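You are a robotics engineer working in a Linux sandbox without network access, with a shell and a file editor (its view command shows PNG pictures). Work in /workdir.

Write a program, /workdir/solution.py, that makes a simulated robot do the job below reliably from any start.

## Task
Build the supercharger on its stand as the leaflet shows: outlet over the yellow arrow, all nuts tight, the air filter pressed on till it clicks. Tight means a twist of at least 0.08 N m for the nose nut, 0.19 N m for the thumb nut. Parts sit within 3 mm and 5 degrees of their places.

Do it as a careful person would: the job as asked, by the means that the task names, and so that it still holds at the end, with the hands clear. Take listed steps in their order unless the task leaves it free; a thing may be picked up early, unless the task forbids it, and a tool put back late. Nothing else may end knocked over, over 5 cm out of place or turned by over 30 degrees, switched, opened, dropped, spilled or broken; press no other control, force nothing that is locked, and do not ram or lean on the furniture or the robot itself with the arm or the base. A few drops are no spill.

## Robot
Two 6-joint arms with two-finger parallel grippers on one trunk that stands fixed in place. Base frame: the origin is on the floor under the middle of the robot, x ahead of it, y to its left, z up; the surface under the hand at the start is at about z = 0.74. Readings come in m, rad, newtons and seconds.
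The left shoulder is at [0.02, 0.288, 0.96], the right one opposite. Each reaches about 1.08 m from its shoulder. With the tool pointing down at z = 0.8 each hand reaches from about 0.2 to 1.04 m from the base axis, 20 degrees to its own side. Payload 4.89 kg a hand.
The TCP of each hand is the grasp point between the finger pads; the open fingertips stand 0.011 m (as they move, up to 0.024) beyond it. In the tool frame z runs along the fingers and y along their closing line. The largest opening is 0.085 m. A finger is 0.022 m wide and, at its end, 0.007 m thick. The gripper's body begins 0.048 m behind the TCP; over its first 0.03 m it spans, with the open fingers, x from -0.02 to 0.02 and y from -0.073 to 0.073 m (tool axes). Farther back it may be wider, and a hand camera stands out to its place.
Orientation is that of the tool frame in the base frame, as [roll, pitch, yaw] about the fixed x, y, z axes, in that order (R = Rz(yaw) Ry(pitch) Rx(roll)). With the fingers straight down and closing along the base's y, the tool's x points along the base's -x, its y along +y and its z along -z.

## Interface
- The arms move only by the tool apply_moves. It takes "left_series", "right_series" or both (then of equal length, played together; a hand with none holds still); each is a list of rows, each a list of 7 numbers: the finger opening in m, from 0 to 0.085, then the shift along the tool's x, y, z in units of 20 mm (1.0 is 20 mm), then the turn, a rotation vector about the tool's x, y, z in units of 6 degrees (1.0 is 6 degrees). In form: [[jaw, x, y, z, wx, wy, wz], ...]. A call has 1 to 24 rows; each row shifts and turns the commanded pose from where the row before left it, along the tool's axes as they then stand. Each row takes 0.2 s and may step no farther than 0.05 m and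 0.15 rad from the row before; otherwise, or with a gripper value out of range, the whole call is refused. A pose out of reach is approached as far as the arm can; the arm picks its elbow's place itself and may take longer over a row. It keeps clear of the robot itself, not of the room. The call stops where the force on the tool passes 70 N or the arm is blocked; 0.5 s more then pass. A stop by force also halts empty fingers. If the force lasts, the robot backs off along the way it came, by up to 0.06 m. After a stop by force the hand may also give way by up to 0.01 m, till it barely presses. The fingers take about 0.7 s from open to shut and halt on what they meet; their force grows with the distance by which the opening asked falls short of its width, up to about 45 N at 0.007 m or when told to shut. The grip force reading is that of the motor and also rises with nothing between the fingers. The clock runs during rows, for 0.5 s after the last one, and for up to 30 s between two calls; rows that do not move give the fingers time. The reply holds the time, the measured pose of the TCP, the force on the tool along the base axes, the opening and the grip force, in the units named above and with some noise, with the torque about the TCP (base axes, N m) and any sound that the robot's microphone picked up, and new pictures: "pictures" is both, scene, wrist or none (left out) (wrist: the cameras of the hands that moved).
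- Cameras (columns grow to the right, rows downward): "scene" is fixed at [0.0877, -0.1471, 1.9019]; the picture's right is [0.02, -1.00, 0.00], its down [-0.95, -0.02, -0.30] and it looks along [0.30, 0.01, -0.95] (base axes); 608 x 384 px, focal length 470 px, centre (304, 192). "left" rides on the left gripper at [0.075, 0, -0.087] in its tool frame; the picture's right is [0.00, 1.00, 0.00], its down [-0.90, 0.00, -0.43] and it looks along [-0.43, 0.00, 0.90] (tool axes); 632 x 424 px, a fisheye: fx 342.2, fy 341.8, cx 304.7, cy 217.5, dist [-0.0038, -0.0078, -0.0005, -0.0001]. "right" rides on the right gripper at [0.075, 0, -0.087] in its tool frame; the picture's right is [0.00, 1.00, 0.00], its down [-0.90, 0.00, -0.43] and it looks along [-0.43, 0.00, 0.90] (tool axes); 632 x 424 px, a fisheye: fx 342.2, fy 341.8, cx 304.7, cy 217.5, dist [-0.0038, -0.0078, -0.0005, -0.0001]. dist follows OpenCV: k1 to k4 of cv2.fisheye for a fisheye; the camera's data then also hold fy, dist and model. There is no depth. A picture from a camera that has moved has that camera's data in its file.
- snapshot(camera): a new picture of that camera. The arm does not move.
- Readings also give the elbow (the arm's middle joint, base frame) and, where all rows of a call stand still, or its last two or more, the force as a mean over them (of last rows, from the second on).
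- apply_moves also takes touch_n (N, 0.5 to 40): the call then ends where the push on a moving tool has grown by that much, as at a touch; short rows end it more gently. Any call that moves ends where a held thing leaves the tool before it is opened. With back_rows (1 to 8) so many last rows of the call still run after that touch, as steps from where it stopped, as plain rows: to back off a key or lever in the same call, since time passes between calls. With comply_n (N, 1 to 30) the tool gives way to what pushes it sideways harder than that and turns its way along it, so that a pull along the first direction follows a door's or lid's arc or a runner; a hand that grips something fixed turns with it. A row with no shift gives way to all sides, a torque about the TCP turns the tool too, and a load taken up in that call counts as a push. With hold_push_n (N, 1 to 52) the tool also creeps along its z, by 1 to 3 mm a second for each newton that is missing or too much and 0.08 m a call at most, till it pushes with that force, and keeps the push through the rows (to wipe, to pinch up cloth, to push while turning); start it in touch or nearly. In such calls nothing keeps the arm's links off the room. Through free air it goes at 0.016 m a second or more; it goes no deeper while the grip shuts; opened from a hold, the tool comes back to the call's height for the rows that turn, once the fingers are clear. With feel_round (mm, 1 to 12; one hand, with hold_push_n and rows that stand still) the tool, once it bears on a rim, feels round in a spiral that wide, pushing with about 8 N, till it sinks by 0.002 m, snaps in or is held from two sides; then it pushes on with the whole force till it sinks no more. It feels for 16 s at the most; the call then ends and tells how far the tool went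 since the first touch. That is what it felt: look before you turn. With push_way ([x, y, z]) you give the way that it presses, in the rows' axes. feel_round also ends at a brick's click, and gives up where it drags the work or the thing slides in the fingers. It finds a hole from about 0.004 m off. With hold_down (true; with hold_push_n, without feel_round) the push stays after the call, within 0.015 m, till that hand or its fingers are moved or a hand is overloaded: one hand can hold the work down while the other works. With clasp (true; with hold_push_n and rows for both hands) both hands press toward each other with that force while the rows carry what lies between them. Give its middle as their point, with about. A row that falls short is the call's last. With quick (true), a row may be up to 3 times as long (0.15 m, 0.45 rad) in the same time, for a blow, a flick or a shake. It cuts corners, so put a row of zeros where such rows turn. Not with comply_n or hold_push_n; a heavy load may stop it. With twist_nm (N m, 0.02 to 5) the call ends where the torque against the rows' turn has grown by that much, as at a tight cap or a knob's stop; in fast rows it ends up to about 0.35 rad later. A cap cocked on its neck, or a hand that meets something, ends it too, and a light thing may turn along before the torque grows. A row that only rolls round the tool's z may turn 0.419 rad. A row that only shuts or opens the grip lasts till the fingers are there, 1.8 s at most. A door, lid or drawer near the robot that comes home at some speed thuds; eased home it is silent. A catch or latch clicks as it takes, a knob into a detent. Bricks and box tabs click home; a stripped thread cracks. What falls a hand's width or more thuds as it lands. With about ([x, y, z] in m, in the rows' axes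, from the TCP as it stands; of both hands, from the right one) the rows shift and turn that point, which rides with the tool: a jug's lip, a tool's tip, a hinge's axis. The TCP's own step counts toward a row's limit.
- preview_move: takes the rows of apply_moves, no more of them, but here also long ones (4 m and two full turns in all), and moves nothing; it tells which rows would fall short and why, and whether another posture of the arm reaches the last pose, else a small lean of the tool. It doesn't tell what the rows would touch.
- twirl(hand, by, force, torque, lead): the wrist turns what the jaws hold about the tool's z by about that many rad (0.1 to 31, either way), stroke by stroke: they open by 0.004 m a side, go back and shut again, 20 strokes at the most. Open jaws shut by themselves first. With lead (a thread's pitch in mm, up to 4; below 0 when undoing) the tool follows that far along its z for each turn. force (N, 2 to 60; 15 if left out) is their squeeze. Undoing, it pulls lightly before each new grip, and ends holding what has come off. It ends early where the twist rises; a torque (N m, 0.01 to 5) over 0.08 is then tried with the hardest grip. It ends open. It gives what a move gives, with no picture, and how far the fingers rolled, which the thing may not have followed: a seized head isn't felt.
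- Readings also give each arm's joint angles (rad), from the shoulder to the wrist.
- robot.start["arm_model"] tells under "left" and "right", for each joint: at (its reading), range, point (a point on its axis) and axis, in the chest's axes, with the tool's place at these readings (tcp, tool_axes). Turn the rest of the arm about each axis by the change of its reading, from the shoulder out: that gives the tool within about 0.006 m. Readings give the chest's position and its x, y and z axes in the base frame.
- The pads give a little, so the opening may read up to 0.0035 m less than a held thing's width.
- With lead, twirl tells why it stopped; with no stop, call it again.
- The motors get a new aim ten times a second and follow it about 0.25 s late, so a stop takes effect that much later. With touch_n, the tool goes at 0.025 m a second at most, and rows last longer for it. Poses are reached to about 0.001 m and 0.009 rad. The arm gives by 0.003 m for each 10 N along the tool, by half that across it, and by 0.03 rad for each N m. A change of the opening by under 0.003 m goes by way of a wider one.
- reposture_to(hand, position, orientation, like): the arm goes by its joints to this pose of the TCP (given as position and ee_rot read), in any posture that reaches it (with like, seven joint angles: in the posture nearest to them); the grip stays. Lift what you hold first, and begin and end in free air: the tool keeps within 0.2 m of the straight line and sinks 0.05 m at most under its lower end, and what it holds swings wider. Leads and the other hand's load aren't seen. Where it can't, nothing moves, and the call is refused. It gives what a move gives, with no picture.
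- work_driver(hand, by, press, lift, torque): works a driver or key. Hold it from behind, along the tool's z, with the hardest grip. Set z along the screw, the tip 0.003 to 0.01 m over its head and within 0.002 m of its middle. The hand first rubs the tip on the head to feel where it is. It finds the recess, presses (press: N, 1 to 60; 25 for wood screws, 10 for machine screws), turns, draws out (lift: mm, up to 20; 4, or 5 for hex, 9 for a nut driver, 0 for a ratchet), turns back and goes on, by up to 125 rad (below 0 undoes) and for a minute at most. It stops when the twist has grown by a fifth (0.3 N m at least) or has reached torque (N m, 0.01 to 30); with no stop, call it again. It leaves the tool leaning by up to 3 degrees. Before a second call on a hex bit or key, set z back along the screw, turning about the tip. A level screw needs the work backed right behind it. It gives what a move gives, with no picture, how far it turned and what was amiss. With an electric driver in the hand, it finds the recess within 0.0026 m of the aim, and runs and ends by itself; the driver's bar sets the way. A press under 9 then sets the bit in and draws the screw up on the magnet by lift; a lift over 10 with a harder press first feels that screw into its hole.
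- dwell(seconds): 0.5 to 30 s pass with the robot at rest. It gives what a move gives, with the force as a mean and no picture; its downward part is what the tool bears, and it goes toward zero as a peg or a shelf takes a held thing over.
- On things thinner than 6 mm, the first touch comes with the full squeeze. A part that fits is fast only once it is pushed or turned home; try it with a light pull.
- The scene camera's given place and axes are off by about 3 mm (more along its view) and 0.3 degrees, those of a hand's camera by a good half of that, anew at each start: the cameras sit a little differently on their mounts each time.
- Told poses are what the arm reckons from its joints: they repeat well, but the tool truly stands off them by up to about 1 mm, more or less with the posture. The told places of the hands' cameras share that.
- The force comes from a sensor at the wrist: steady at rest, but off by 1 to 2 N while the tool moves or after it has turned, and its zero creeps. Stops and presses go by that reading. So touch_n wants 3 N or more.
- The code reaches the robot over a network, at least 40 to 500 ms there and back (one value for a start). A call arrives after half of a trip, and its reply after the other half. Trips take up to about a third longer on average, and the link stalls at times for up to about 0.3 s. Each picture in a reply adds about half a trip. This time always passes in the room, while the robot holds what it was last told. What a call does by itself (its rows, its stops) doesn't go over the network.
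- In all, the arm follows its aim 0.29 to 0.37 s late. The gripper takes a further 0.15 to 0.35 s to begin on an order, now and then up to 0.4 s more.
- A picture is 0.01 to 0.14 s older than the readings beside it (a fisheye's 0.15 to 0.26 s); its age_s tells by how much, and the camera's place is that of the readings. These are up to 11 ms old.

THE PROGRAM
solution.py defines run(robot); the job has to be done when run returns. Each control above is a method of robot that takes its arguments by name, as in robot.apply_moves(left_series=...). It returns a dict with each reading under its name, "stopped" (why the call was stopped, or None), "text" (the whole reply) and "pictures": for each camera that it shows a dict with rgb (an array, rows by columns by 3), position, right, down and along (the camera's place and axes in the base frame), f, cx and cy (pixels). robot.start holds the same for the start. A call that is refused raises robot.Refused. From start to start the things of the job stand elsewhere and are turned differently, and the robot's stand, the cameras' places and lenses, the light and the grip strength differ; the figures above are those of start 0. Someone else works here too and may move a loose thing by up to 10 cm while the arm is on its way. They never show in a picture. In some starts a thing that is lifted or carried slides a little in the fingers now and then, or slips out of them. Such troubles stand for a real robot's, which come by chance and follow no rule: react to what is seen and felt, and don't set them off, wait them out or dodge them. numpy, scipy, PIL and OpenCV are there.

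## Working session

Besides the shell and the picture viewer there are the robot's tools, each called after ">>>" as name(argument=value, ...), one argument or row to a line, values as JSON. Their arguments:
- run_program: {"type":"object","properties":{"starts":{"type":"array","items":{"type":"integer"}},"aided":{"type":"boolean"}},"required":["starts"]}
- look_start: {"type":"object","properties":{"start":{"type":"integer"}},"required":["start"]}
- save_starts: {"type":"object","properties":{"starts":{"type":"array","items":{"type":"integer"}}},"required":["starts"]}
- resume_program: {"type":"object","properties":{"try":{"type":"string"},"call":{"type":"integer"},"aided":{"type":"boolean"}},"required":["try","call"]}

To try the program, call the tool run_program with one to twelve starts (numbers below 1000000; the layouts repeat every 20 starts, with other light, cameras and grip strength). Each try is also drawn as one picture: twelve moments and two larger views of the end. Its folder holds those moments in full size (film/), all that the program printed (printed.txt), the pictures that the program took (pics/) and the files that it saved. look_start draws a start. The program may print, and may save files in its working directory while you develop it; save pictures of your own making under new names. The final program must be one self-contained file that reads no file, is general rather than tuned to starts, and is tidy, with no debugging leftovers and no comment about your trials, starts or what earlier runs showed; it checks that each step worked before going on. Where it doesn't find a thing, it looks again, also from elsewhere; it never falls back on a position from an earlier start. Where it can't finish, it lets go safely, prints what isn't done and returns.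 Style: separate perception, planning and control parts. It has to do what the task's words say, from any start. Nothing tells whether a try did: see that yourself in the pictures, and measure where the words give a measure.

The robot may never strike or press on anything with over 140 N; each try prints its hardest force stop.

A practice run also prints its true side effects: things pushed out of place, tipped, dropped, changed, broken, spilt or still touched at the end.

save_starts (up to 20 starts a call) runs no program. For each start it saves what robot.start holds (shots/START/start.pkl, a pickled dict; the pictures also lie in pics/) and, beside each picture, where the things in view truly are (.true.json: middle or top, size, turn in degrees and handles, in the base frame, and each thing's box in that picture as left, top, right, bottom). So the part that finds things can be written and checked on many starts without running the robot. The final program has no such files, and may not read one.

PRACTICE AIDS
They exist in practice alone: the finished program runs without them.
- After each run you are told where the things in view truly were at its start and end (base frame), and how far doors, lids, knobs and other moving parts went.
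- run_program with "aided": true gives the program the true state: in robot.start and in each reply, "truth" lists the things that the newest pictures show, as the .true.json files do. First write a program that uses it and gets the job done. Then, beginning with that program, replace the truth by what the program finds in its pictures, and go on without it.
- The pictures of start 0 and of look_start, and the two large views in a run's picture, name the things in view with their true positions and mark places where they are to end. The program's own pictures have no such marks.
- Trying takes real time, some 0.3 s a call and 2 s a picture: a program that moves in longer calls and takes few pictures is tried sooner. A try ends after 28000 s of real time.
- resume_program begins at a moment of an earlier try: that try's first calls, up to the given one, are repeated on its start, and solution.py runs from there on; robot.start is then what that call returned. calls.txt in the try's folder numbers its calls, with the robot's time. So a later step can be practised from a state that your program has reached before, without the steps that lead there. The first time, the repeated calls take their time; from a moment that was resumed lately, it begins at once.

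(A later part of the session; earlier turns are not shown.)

View /workdir/runs/002_start2/pics/000_scene.png

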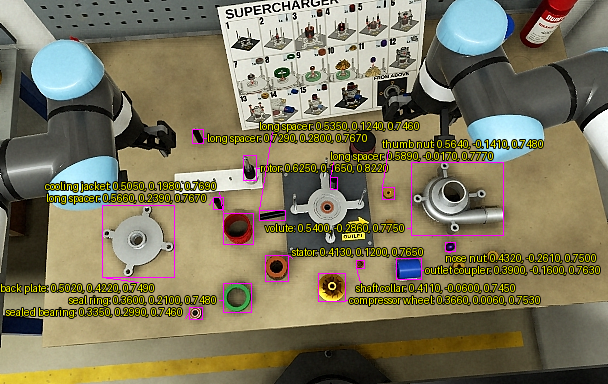

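```bash
mkdir -p /workdir/dev; cd /workdir; cat > dev/lib.py <<'EOF'
import numpy as np, cv2, pickle, time
from scipy.spatial.transform import Rotation as Rot
def rpy(r): return Rot.from_euler('xyz',r).as_matrix()
def Rz(a): return Rot.from_euler('z',a).as_matrix()
def Ry(a): return Rot.from_euler('y',a).as_matrix()
def Rx(a): return Rot.from_euler('x',a).as_matrix()
DOWN=np.diag([-1.,1,-1])
def down(yaw=0): return Rz(yaw)@DOWN
def project(c,P):
    P=np.asarray(P,float); d=P-c['position']
    x=d@c['right'];y=d@c['down'];z=d@c['along']
    if c.get('model')=='fisheye':
        r=np.hypot(x,y)+1e-12; t=np.arctan2(r,z); k=c['dist']; t2=t*t
        td=t*(1+t2*(k[0]+t2*(k[1]+t2*(k[2]+t2*k[3]))))
        return np.stack([c['cx']+c['f']*td*x/r,c['cy']+c['fy']*td*y/r],-1)
    return np.stack([c['cx']+c['f']*x/z,c['cy']+c['f']*y/z],-1)
def ray(c,uv):
    uv=np.asarray(uv,float)
    a=(uv[...,0]-c['cx'])/c['f']; b=(uv[...,1]-c['cy'])/c.get('fy',c['f'])
    if c.get('model')=='fisheye':
        td=np.hypot(a,b)+1e-12; t=td.copy(); k=c['dist']
        for _ in range(6):
            t2=t*t; t=td/(1+t2*(k[0]+t2*(k[1]+t2*(k[2]+t2*k[3]))))
        v=np.stack([np.sin(t)*a/td,np.sin(t)*b/td,np.cos(t)],-1)
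    else: v=np.stack([a,b,np.ones_like(a)],-1)
    v=v@np.array([c['right'],c['down'],c['along']])
    return v/np.linalg.norm(v,axis=-1,keepdims=True)
def onplane(c,uv,z):
    v=ray(c,uv); t=(z-c['position'][2])/v[...,2]
    return c['position']+v*t[...,None]
class Arm:
    def __init__(s,robot,name):
        s.robot=robot;s.name=name;s.jaw=0.085;s.upd(robot.start); s.jaw=min(0.085,s.opening)
    def upd(s,r):
        s.r=r;n=s.name
        s.p=np.array(r[n+'_position']);s.R=rpy(r[n+'_ee_rot']);s.F=np.array(r[n+'_ft_force']);s.T=np.array(r[n+'_ft_torque']);s.opening=r[n+'_opening'];s.grip=r[n+'_finger_force'];s.q=np.array(r[n+'_joint angles'])
    def rows(s,way,step=0.045,turn=0.14,jaw=None):
        p,R=s.p,s.R; rows=[]
        for p1,R1 in way:
            p1=np.array(p1,float); R1=R if R1 is None else R1
            w=Rot.from_matrix(R.T@R1).as_rotvec()
            n=max(1,int(np.ceil(max(np.linalg.norm(p1-p)/step,np.linalg.norm(w)/turn))))
            dR=Rot.from_rotvec(w/n).as_matrix()
            for i in range(n):
                rows.append([s.jaw]+list(R.T@(p1-p)/n/0.02)+list(w/n/np.radians(6)))
                R=R@dR
            p=p1
        return [[float(v) for v in r] for r in rows]
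    def play(s,rows,**kw):
        for i in range(0,len(rows),24):
            r=s.robot.apply_moves(**{s.name+'_series':rows[i:i+24]},**kw); s.upd(r)
            if r['stopped']: print('STOPPED',r['stopped']); break
        return r
    def go(s,p,R=None,step=0.045,jaw=None,settle=0,**kw):
        if jaw is not None: s.jaw=jaw
        return s.play(s.rows([(p,R)],step)+[[s.jaw,0,0,0,0,0,0]]*settle,**kw)
    def setjaw(s,j,**kw):
        s.jaw=j; return s.play([[j,0,0,0,0,0,0]],**kw)
    def snap(s,name=None):
        r=s.robot.snapshot(camera=s.name); c=r['pictures'][s.name]
        if name: pickle.dump((c,s.p,s.R),open(name+'.pkl','wb'))
        return c
    def campose(s,campos,R):
        return np.array(campos)-R@np.array([0.075,0,-0.087])
EOF
python3 -c "
import sys; sys.path.insert(0,'dev')
from lib import *
s=pickle.load(open('shots/0/start.pkl','rb'));P=s['pictures']
c=P['scene']
for n,uv,z in [('bl',(229,106),.74),('br',(380,86),.74),('brg',(718/2.5,400/2.5),.76),('c1',(635/2.5,320/2.5),.75),('c2',(810/2.5,322/2.5),.75),('c3',(808/2.5,490/2.5),.75),('c4',(624/2.5,487/2.5),.75)]: print(n,onplane(c,np.array(uv),z))
s=pickle.load(open('shots/2/start.pkl','rb'));P=s['pictures']
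c=P['scene']
for n,uv,z in [('bl',(242,129),.74),('tl',(218,6),.95),('tl',(218,6),1.0)]: print(n,onplane(c,np.array(uv),z))
"

```

```text
bl [0.69696254 0.07243029 0.74      ]
br [ 0.76816319 -0.34403381  0.74      ]
brg [ 0.53376905 -0.0935961   0.76      ]
c1 [ 0.62763085 -0.00108854  0.75      ]
c2 [ 0.62941205 -0.18881945  0.75      ]
c3 [ 0.44099726 -0.18851157  0.75      ]
c4 [4.40063652e-01 6.71282605e-05 7.50000000e-01]
bl [0.74816112 0.18238516 0.74      ]
tl [0.93749562 0.20051149 0.95      ]
tl [0.90148805 0.19375712 1.        ]
```

```bash
cd /workdir; cat > solution.py <<'EOF'
import sys; sys.path.insert(0,'/workdir/dev')
from lib import *
def run(robot):
    L=Arm(robot,'left'); R=Arm(robot,'right')
    R.go([0.40,-0.50,1.1],DOWN)
    A=np.array([0.697,0.072,0.74]);B=np.array([0.768,-0.344,0.74]);u=(B-A)/np.linalg.norm(B-A)
    back=np.array([-u[1],u[0],0]); tilt=np.radians(57)
    v=back*np.cos(tilt)+np.array([0,0,np.sin(tilt)]); n=-back*np.sin(tilt)+np.array([0,0,np.cos(tilt)])
    yaw=np.arctan2(back[1],back[0])
    k=0
    for h,pitch,d in [(0.21,25,0.19),(0.13,18,0.19),(0.055,5,0.21)]:
        Rr=Rz(yaw)@Ry(-np.radians(pitch))@DOWN
        al=Rr@np.array([-0.43,0,0.9])
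        for w in ([0.07,0.21,0.35] if k%2==0 else [0.35,0.21,0.07]):
            tgt=A+u*w+v*h
            p=L.campose(tgt-al*d,Rr)
            print(k,p,(p-A)@n)
            r=L.go(p,Rr,settle=1); c=L.snap('leaf%d'%k); k+=1
    print(r['text'])
    print(r.keys())
    print(robot.start.get('truth'))
EOF
```

```text
(no output)
```

>>> run_program(
  starts=[0],
  aided=true,
)

```text
start 0: the program ran to its end; ended at 20 s after 19 calls; force stops 0; side effects: none; picture: runs/003_start0/film.png
truly, at the start (base frame, m): rotor middle [0.625, 0.065, 0.822], turned -90.0 degrees; stator middle [0.559, 0.045, 0.765], turned -83.0 degrees; cooling jacket middle [0.378, 0.038, 0.769], turned -128.0 degrees; long spacer middle [0.345, 0.116, 0.767], turned -9.0 degrees; long spacer middle [0.644, -0.063, 0.767], turned 67.0 degrees; long spacer middle [0.713, 0.185, 0.767], turned 77.0 degrees; long spacer middle [0.652, -0.169, 0.767], turned -32.0 degrees; back plate middle [0.506, 0.22, 0.749], turned -40.0 degrees; sealed bearing middle [0.318, 0.185, 0.746], turned -165.0 degrees; seal ring middle [0.477, -0.266, 0.748], turned 110.0 degrees; shaft collar middle [0.407, -0.04, 0.745], turned 133.0 degrees; compressor wheel middle [0.351, -0.184, 0.753], turned 76.0 degrees; volute middle [0.617, -0.467, 0.775], turned 86.0 degrees; outlet coupler middle [0.39, -0.26, 0.763], turned 90.0 degrees; nose nut middle [0.362, -0.349, 0.75], turned 134.0 degrees; thumb nut middle [0.421, -0.346, 0.748], turned -38.0 degrees
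truly, at the end (base frame, m): rotor middle [0.625, 0.065, 0.822], turned -90.0 degrees; stator middle [0.559, 0.045, 0.765], turned -83.0 degrees; cooling jacket middle [0.378, 0.038, 0.769], turned -128.0 degrees; long spacer middle [0.345, 0.116, 0.767], turned -9.0 degrees; long spacer middle [0.644, -0.063, 0.767], turned 67.0 degrees; long spacer middle [0.713, 0.185, 0.767], turned 77.0 degrees; long spacer middle [0.652, -0.169, 0.767], turned -32.0 degrees; back plate middle [0.506, 0.22, 0.749], turned -40.0 degrees; sealed bearing middle [0.318, 0.185, 0.746], turned -165.0 degrees; seal ring middle [0.477, -0.266, 0.748], turned 110.0 degrees; shaft collar middle [0.407, -0.04, 0.745], turned 133.0 degrees; compressor wheel middle [0.351, -0.184, 0.753], turned 76.0 degrees; volute middle [0.617, -0.467, 0.775], turned 86.0 degrees; outlet coupler middle [0.39, -0.26, 0.763], turned 90.0 degrees; nose nut middle [0.362, -0.349, 0.75], turned 134.0 degrees; thumb nut middle [0.421, -0.346, 0.748], turned -38.0 degrees
ht_ee_rot', 'right_ft_force', 'right_ft_torque', 'right_opening', 'right_finger_force', 'right_joint angles', 'right_elbow', "left joints allow a turn about the tool's z of", 'chest position', 'chest axes', 'truth', 'pictures'])
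[{'name': 'rotor', 'centre': [0.625, 0.065, 0.822], 'size': [0.024, 0.024, 0.144], 'yaw': -90.0, 'tilt': 0, 'foot_top_z': [0.75, 0.894]}, {'name': 'stator', 'centre': [0.559, 0.045, 0.765], 'size': [0.048, 0.048, 0.05], 'yaw': -83.0, 'tilt': 0, 'foot_top_z': [0.74, 0.79]}, {'name': 'cooling jacket', 'centre': [0.378, 0.038, 0.769], 'size': [0.058, 0.058, 0.058], 'yaw': -128.0, 'tilt': 0, 'foot_top_z': [0.74, 0.798]}, {'name': 'long spacer', 'centre': [0.345, 0.116, 0.767], 'size': [0.014, 0.014, 0.055], 'yaw': -9.0, 'tilt': 0, 'foot_top_z': [0.74, 0.795]}, {'name': 'long spacer', 'centre': [0.644, -0.063, 0.767], 'size': [0.014, 0.014, 0.055], 'yaw': 67.0, 'tilt': 0, 'foot_top_z': [0.74, 0.795]}, {'name': 'long spacer', 'centre': [0.713, 0.185, 0.767], 'size': [0.014, 0.014, 0.055], 'yaw': 77.0, 'tilt': 0, 'foot_top_z': [0.74, 0.795]}, {'name': 'long spacer', 'centre': [0.652, -0.169, 0.767], 'size': [0.014, 0.014, 0.055], 'yaw': -32.0, 'tilt': 0, 'foot_top_z': [0.74, 0.795]}, {'name': 'back plate', 'centre': [0.506, 0.22, 0.749], 'size': [0.162, 0.162, 0.018], 'yaw': -40.0, 'tilt': 0, 'foot_top_z': [0.74, 0.758]}, {'name': 'sealed bearing', 'centre': [0.318, 0.185, 0.746], 'size': [0.026, 0.026, 0.012], 'yaw': -165.0, 'tilt': 0, 'foot_top_z': [0.74, 0.752]}, {'name': 'seal ring', 'centre': [0.477, -0.266, 0.748], 'size': [0.058, 0.058, 0.016], 'yaw': 110.0, 'tilt': 0, 'foot_top_z': [0.74, 0.756]}, {'name': 'shaft collar', 'centre': [0.407, -0.04, 0.745], 'size': [0.017, 0.017, 0.01], 'yaw': 133.0, 'tilt': 0, 'foot_top_z': [0.74, 0.75]}, {'name': 'compressor wheel', 'centre': [0.351, -0.184, 0.753], 'size': [0.06, 0.06, 0.026], 'yaw': 76.0, 'tilt': 0, 'foot_top_z': [0.74, 0.766]}, {'name': 'volute', 'centre': [0.617, -0.467, 0.775], 'size': [0.191, 0.16, 0.07], 'yaw': 86.0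, 'tilt': 0, 'foot_top_z': [0.74, 0.81]}, {'name': 'outlet coupler', 'centre': [0.39, -0.26, 0.763], 'size': [0.041, 0.041, 0.046], 'yaw': 90.0, 'tilt': 90, 'foot_top_z': [0.743, 0.784]}, {'name': 'nose nut', 'centre': [0.362, -0.349, 0.75], 'size': [0.018, 0.018, 0.02], 'yaw': 134.0, 'tilt': 0, 'foot_top_z': [0.74, 0.76]}, {'name': 'thumb nut', 'centre': [0.421, -0.346, 0.748], 'size': [0.025, 0.025, 0.017], 'yaw': -38.0, 'tilt': 0, 'foot_top_z': [0.74, 0.757]}]
```

```bash
cd /workdir/runs/003_start0; ls . pics film; cut -c1-400 printed.txt | head -50; cat calls.txt | cut -c1-200 | head -5; cd /workdir; python3 -c "
import pickle,cv2,numpy as np,glob
ims=[pickle.load(open(glob.glob(f'runs/003_start0/**/leaf{k}.pkl',recursive=True)[0],'rb'))[0]['rgb'][::-1,::-1,::-1] for k in range(9)]
o=[0,1,2,5,4,3,8,7,6]
cv2.imwrite('tmp/a.png',np.vstack([np.hstack([ims[o[i*3+j]] for j in range(3)]) for i in range(3)]))
"
```

```text
.:
calls.txt
film
film.png
leaf0.pkl
leaf1.pkl
leaf2.pkl
leaf3.pkl
leaf4.pkl
leaf5.pkl
leaf6.pkl
leaf7.pkl
leaf8.pkl
pics
printed.txt
solution.py

film:
00_0s.png
01_0s.png
02_6s.png
03_6s.png
04_6s.png
05_11s.png
06_11s.png
07_18s.png
08_18s.png
09_18s.png
10_20s.png
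11_20s.png

pics:
000_left.json
000_left.png
000_right.json
000_right.png
000_scene.json
000_scene.png
003_left.json
003_left.png
006_left.json
006_left.png
008_left.json
008_left.png
010_left.json
010_left.png
013_left.json
013_left.png
015_left.json
015_left.png
017_left.json
017_left.png
020_left.json
020_left.png
022_left.json
022_left.png
0 [0.7805411  0.01524601 0.98941913] 0.07478649914750234
1 [ 0.80409475 -0.12275843  0.98941913] 0.07478649914750234
2 [ 0.82764839 -0.26076287  0.98941913] 0.07478649914750234
3 [ 0.79380927 -0.2665383   0.92684551] 0.06949670738241949
4 [ 0.77025563 -0.12853386  0.92684551] 0.06949670738241948
5 [0.74670199 0.00947058 0.92684551] 0.06949670738241949
6 [0.7145173  0.00397752 0.88640526] 0.07485403501340013
7 [ 0.73807094 -0.13402692  0.88640526] 0.07485403501340013
8 [ 0.76162458 -0.27203136  0.88640526] 0.07485403501340011
time_s: 19.7
left_position: [0.7476, -0.197, 0.8855]
left_ee_rot: [3.14, 0.089, -2.977]
left_ft_force: [0.0, 0.0, 0.0]
left_ft_torque: [0.0, 0.02, -0.01]
left_opening: 0.0853
left_finger_force: 0.0
left_joint angles: [0.602, 1.36, 0.0, 0.028, 1.45, 1.634, 0.764]
left_elbow: [0.3978, 0.179, 1.0489]
left hand out of reach, approached as far as the arm can: row 2 (row 2: joint 3 at its end (1 is at the shoulder); short by 0.007 m and 0.0 rad)
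right_position: [0.3996, -0.5002, 1.0999]
right_ee_rot: [-3.14, 0.002, -3.141]
right_ft_force: [-0.4, -0.3, -0.2]
right_ft_torque: [0.04, -0.06, 0.01]
right_opening: 0.0853
right_finger_force: 0.0
right_joint angles: [-0.625, -0.412, 0.0, 2.002, 1.592, 1.573, -0.625]
right_elbow: [-0.074, -0.3148, 1.3489]
left joints allow a turn about the tool's z of: [3.665, -2.269]
chest position: [0.0001, -0.0002, 0.9599]
chest axes: [[1.0, 0.0, -0.0002], [0.0, 1.0, 0.0001], [0.0002, -0.0001, 1.0]]
dict_keys(['stopped', 'text', 'time_s', 'left_position', 'left_ee_rot', 'left_ft_force', 'left_ft_torque', 'left_opening', 'left_finger_force', 'left_joint angles', 'left_elbow', 'left hand out of reach, approached as far as the arm can', 'right_position', 'right_ee_rot', 'right_ft_force', 'right_ft_torque', 'right_opening', 'right_finger_force', 'right_joint angles', 'right_elbow', "left joints a
[{'name': 'rotor', 'centre': [0.625, 0.065, 0.822], 'size': [0.024, 0.024, 0.144], 'yaw': -90.0, 'tilt': 0, 'foot_top_z': [0.75, 0.894]}, {'name': 'stator', 'centre': [0.559, 0.045, 0.765], 'size': [0.048, 0.048, 0.05], 'yaw': -83.0, 'tilt': 0, 'foot_top_z': [0.74, 0.79]}, {'name': 'cooling jacket', 'centre': [0.378, 0.038, 0.769], 'size': [0.058, 0.058, 0.058], 'yaw': -128.0, 'tilt': 0, 'foot_top
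1 1.4 s apply_moves
2 3.5 s apply_moves
3 3.8 s snapshot
4 5.8 s apply_moves
5 6.1 s snapshot
```

View /workdir/tmp/a.png

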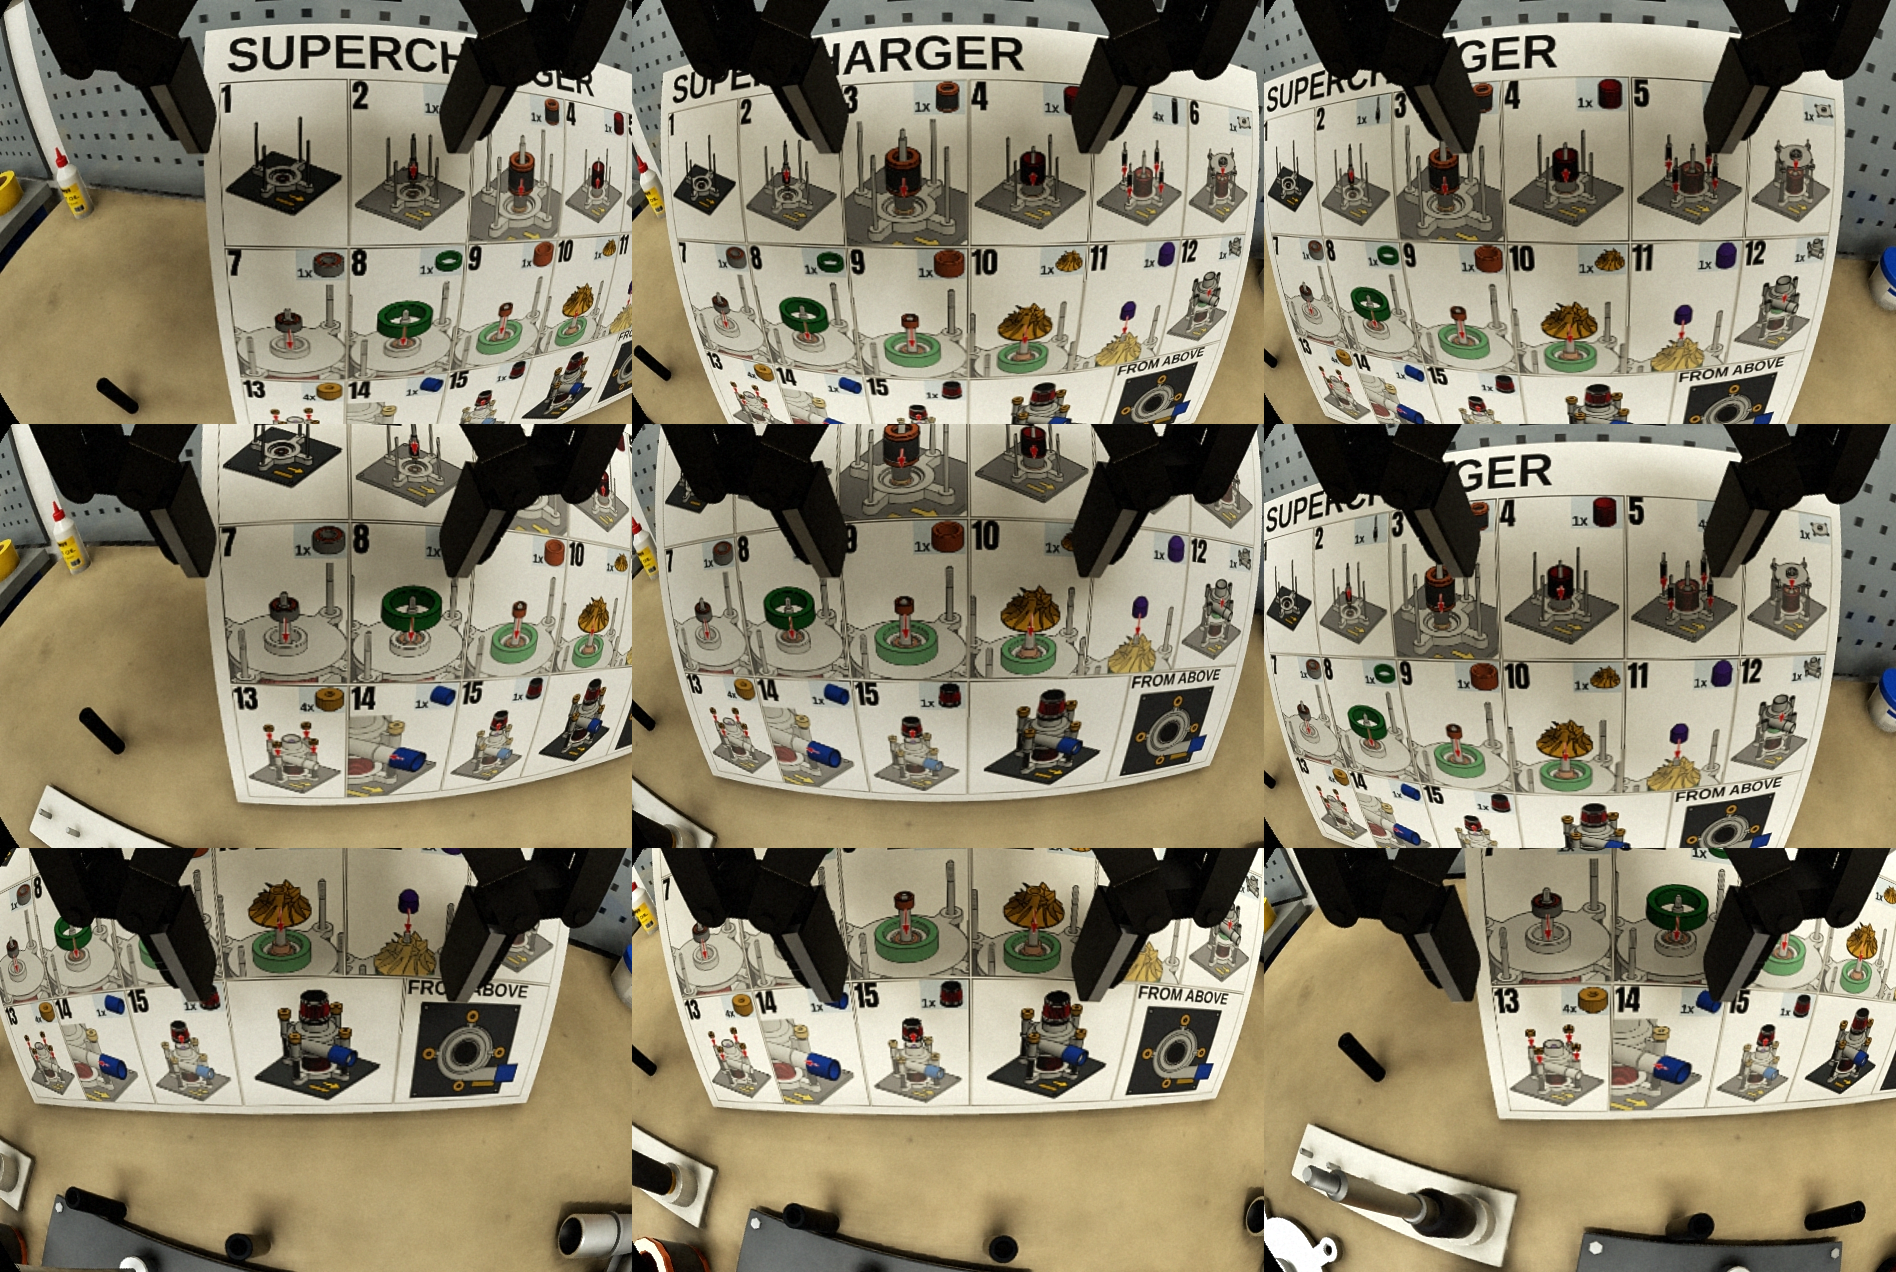

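```bash
cd /workdir
cat > solution.py <<'EOF'
import sys; sys.path.insert(0,'/workdir/dev')
from lib import *
def view(A,name,tgt,d,yaw=0,pitch=0,off=0):
    Rr=Rz(np.radians(yaw))@Ry(-np.radians(pitch))@DOWN
    a=np.radians(25.5-off)
    al=Rr@np.array([-np.sin(a),0,np.cos(a)])
    p=A.campose(np.array(tgt)-al*d,Rr)
    hi=max(A.p[2],p[2],0.95)
    A.play(A.rows([([A.p[0],A.p[1],hi],None),([p[0],p[1],hi],Rr),(p,Rr)])+[[A.jaw,0,0,0,0,0,0]]*2)
    print(name,p.round(3),A.p); A.snap(name)
def run(robot):
    L=Arm(robot,'left'); R=Arm(robot,'right')
    R.go([0.40,-0.55,1.1],DOWN)
    S=np.array([0.535,-0.095,0.76])
    view(L,'stand0',S,0.27,0,0,20)
    view(L,'stand1',S,0.27,-90,0,20)
    view(L,'stand2',S+[0,0,0.06],0.24,-60,30,0)
    view(L,'stand3',S+[0,0,0.0],0.2,-45,0,20)
    view(L,'rotor0',[0.625,0.065,0.83],0.20,-20,40,0)
    view(L,'stator0',[0.559,0.045,0.77],0.15,-90,0,10)
    view(L,'plate0',[0.506,0.22,0.75],0.17,0,0,20)
    view(L,'plate1',[0.506,0.22,0.75],0.17,0,35,0)
    view(L,'bear0',[0.318,0.185,0.746],0.12,0,0,5)
    view(L,'spacer0',[0.345,0.116,0.79],0.12,0,0,15)
    view(L,'jack0',[0.378,0.038,0.78],0.14,-90,0,5)
    view(L,'collar0',[0.407,-0.04,0.745],0.12,0,0,5)
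    L.go(L.p+[0,0,0.2]); L.go([0.4,0.5,1.05],DOWN)
    view(R,'wheel0',[0.351,-0.184,0.753],0.13,0,0,10)
    view(R,'wheel1',[0.351,-0.184,0.753],0.15,0,40,0)
    view(R,'cpl0',[0.39,-0.26,0.763],0.15,90,35,0)
    view(R,'cpl1',[0.39,-0.26,0.763],0.15,0,35,0)
    view(R,'nut0',[0.39,-0.348,0.75],0.13,90,30,0)
    view(R,'seal0',[0.477,-0.266,0.748],0.13,90,0,10)
    view(R,'filt0',[0.57,-0.265,0.77],0.16,70,35,0)
    view(R,'vol0',[0.60,-0.48,0.78],0.19,0,0,22)
    view(R,'vol1',[0.60,-0.47,0.775],0.20,0,40,0)
    view(R,'vol2',[0.60,-0.47,0.775],0.20,90,40,0)
    R.go(R.p+[0,0,0.2])
EOF

```

```text
(no output)
```

>>> run_program(
  starts=[0],
)

```text
start 0: the program ran to its end; ended at 98 s after 48 calls; force stops 0; side effects: none; picture: runs/004_start0/film.png
truly, at the start (base frame, m): rotor middle [0.625, 0.065, 0.822], turned -90.0 degrees; stator middle [0.559, 0.045, 0.765], turned -83.0 degrees; cooling jacket middle [0.378, 0.038, 0.769], turned -128.0 degrees; long spacer middle [0.345, 0.116, 0.767], turned -9.0 degrees; long spacer middle [0.644, -0.063, 0.767], turned 67.0 degrees; long spacer middle [0.713, 0.185, 0.767], turned 77.0 degrees; long spacer middle [0.652, -0.169, 0.767], turned -32.0 degrees; back plate middle [0.506, 0.22, 0.749], turned -40.0 degrees; sealed bearing middle [0.318, 0.185, 0.746], turned -165.0 degrees; seal ring middle [0.477, -0.266, 0.748], turned 110.0 degrees; shaft collar middle [0.407, -0.04, 0.745], turned 133.0 degrees; compressor wheel middle [0.351, -0.184, 0.753], turned 76.0 degrees; volute middle [0.617, -0.467, 0.775], turned 86.0 degrees; outlet coupler middle [0.39, -0.26, 0.763], turned 90.0 degrees; nose nut middle [0.362, -0.349, 0.75], turned 134.0 degrees; thumb nut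 middle [0.421, -0.346, 0.748], turned -38.0 degrees
truly, at the end (base frame, m): rotor middle [0.625, 0.065, 0.822], turned -90.0 degrees; stator middle [0.507, 0.039, 0.765], turned -82.0 degrees; cooling jacket middle [0.378, 0.038, 0.769], turned -128.0 degrees; long spacer middle [0.345, 0.116, 0.767], turned -9.0 degrees; long spacer middle [0.644, -0.063, 0.767], turned 67.0 degrees; long spacer middle [0.713, 0.185, 0.767], turned 77.0 degrees; long spacer middle [0.652, -0.169, 0.767], turned -32.0 degrees; back plate middle [0.506, 0.22, 0.749], turned -40.0 degrees; sealed bearing middle [0.318, 0.185, 0.746], turned -165.0 degrees; seal ring middle [0.477, -0.266, 0.748], turned 110.0 degrees; shaft collar middle [0.407, -0.04, 0.745], turned 133.0 degrees; compressor wheel middle [0.351, -0.184, 0.753], turned 76.0 degrees; volute middle [0.617, -0.467, 0.775], turned 86.0 degrees; outlet coupler middle [0.39, -0.26, 0.763], turned 90.0 degrees; nose nut middle [0.362, -0.349, 0.75], turned 134.0 degrees; thumb nut middle [0.421, -0.346, 0.748], turned -38.0 degrees
stand0 [ 0.584 -0.095  0.942] [ 0.5841 -0.0948  0.942 ]
stand1 [ 0.535 -0.144  0.942] [ 0.5349 -0.1443  0.9415]
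stand2 [ 0.49  -0.018  0.918] [ 0.4909 -0.0171  0.9181]
stand3 [ 0.574 -0.134  0.872] [ 0.5719 -0.1384  0.8904]
STOPPED stopped in row 3 (left hand): the held thing left the tool; the commanded pose is now the measured one
rotor0 [0.561 0.088 0.895] [ 0.5741 -0.1361  0.8939]
stator0 [0.559 0.01  0.828] [0.5588 0.0103 0.8265]
plate0 [0.565 0.22  0.832] [0.564  0.2201 0.8322]
plate1 [0.469 0.22  0.805] [0.4692 0.22   0.8057]
bear0 [0.351 0.185 0.771] [0.3511 0.1854 0.7717]
spacer0 [0.398 0.116 0.821] [0.3984 0.1164 0.8214]
jack0 [0.378 0.012 0.824] [0.3776 0.0117 0.8239]
collar0 [ 0.44 -0.04  0.77] [ 0.4398 -0.0394  0.77  ]
wheel0 [ 0.391 -0.184  0.791] [ 0.3912 -0.1846  0.7902]
wheel1 [ 0.328 -0.184  0.797] [ 0.328  -0.1843  0.8856]
cpl0 [ 0.39  -0.279  0.809] [ 0.3385 -0.2007  0.9499]
cpl1 [ 0.371 -0.26   0.809] [ 0.3714 -0.2593  0.9208]
nut0 [ 0.39  -0.347  0.786] [ 0.3891 -0.3466  0.7855]
seal0 [ 0.477 -0.226  0.786] [ 0.4782 -0.2253  0.7861]
filt0 [ 0.56  -0.291  0.821] [ 0.5604 -0.2919  0.8206]
vol0 [ 0.663 -0.48   0.883] [ 0.6632 -0.4794  0.8824]
vol1 [ 0.531 -0.47   0.84 ] [ 0.5306 -0.4698  0.8401]
vol2 [ 0.6   -0.539  0.84 ] [ 0.6002 -0.5389  0.8391]
```

```bash
cd /workdir; cat > dev/sheet.py <<'EOF'
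import sys,pickle,cv2,numpy as np
def sheet(ims,n,out,names=None):
    ims=[np.ascontiguousarray(i) for i in ims]
    if names:
        for i,t in zip(ims,names): cv2.putText(i,str(t),(4,16),0,0.55,(0,255,255),1)
    while len(ims)%n: ims.append(np.zeros_like(ims[0]))
    cv2.imwrite(out,np.vstack([np.hstack(ims[i:i+n]) for i in range(0,len(ims),n)]))
if __name__=='__main__':
    d=sys.argv[1]; n=int(sys.argv[2]); names=sys.argv[3:]
    ims=[]
    for k in names:
        try: ims.append(pickle.load(open(f'{d}/{k}.pkl','rb'))[0]['rgb'][:,:,::-1])
        except FileNotFoundError: ims.append(cv2.imread(f'{d}/pics/{k}.png'))
    sheet(ims,n,'/workdir/tmp/a.png',names)
EOF
python3 dev/sheet.py runs/004_start0 3 stand0 stand1 stand2 stand3 stator0 plate0 plate1 bear0 spacer0; cp tmp/a.png tmp/b.png; python3 dev/sheet.py runs/004_start0 3 jack0 collar0 wheel0 cpl1 nut0 seal0 filt0 vol0 vol1 vol2 wheel1 rotor0
```

```text
(no output)
```

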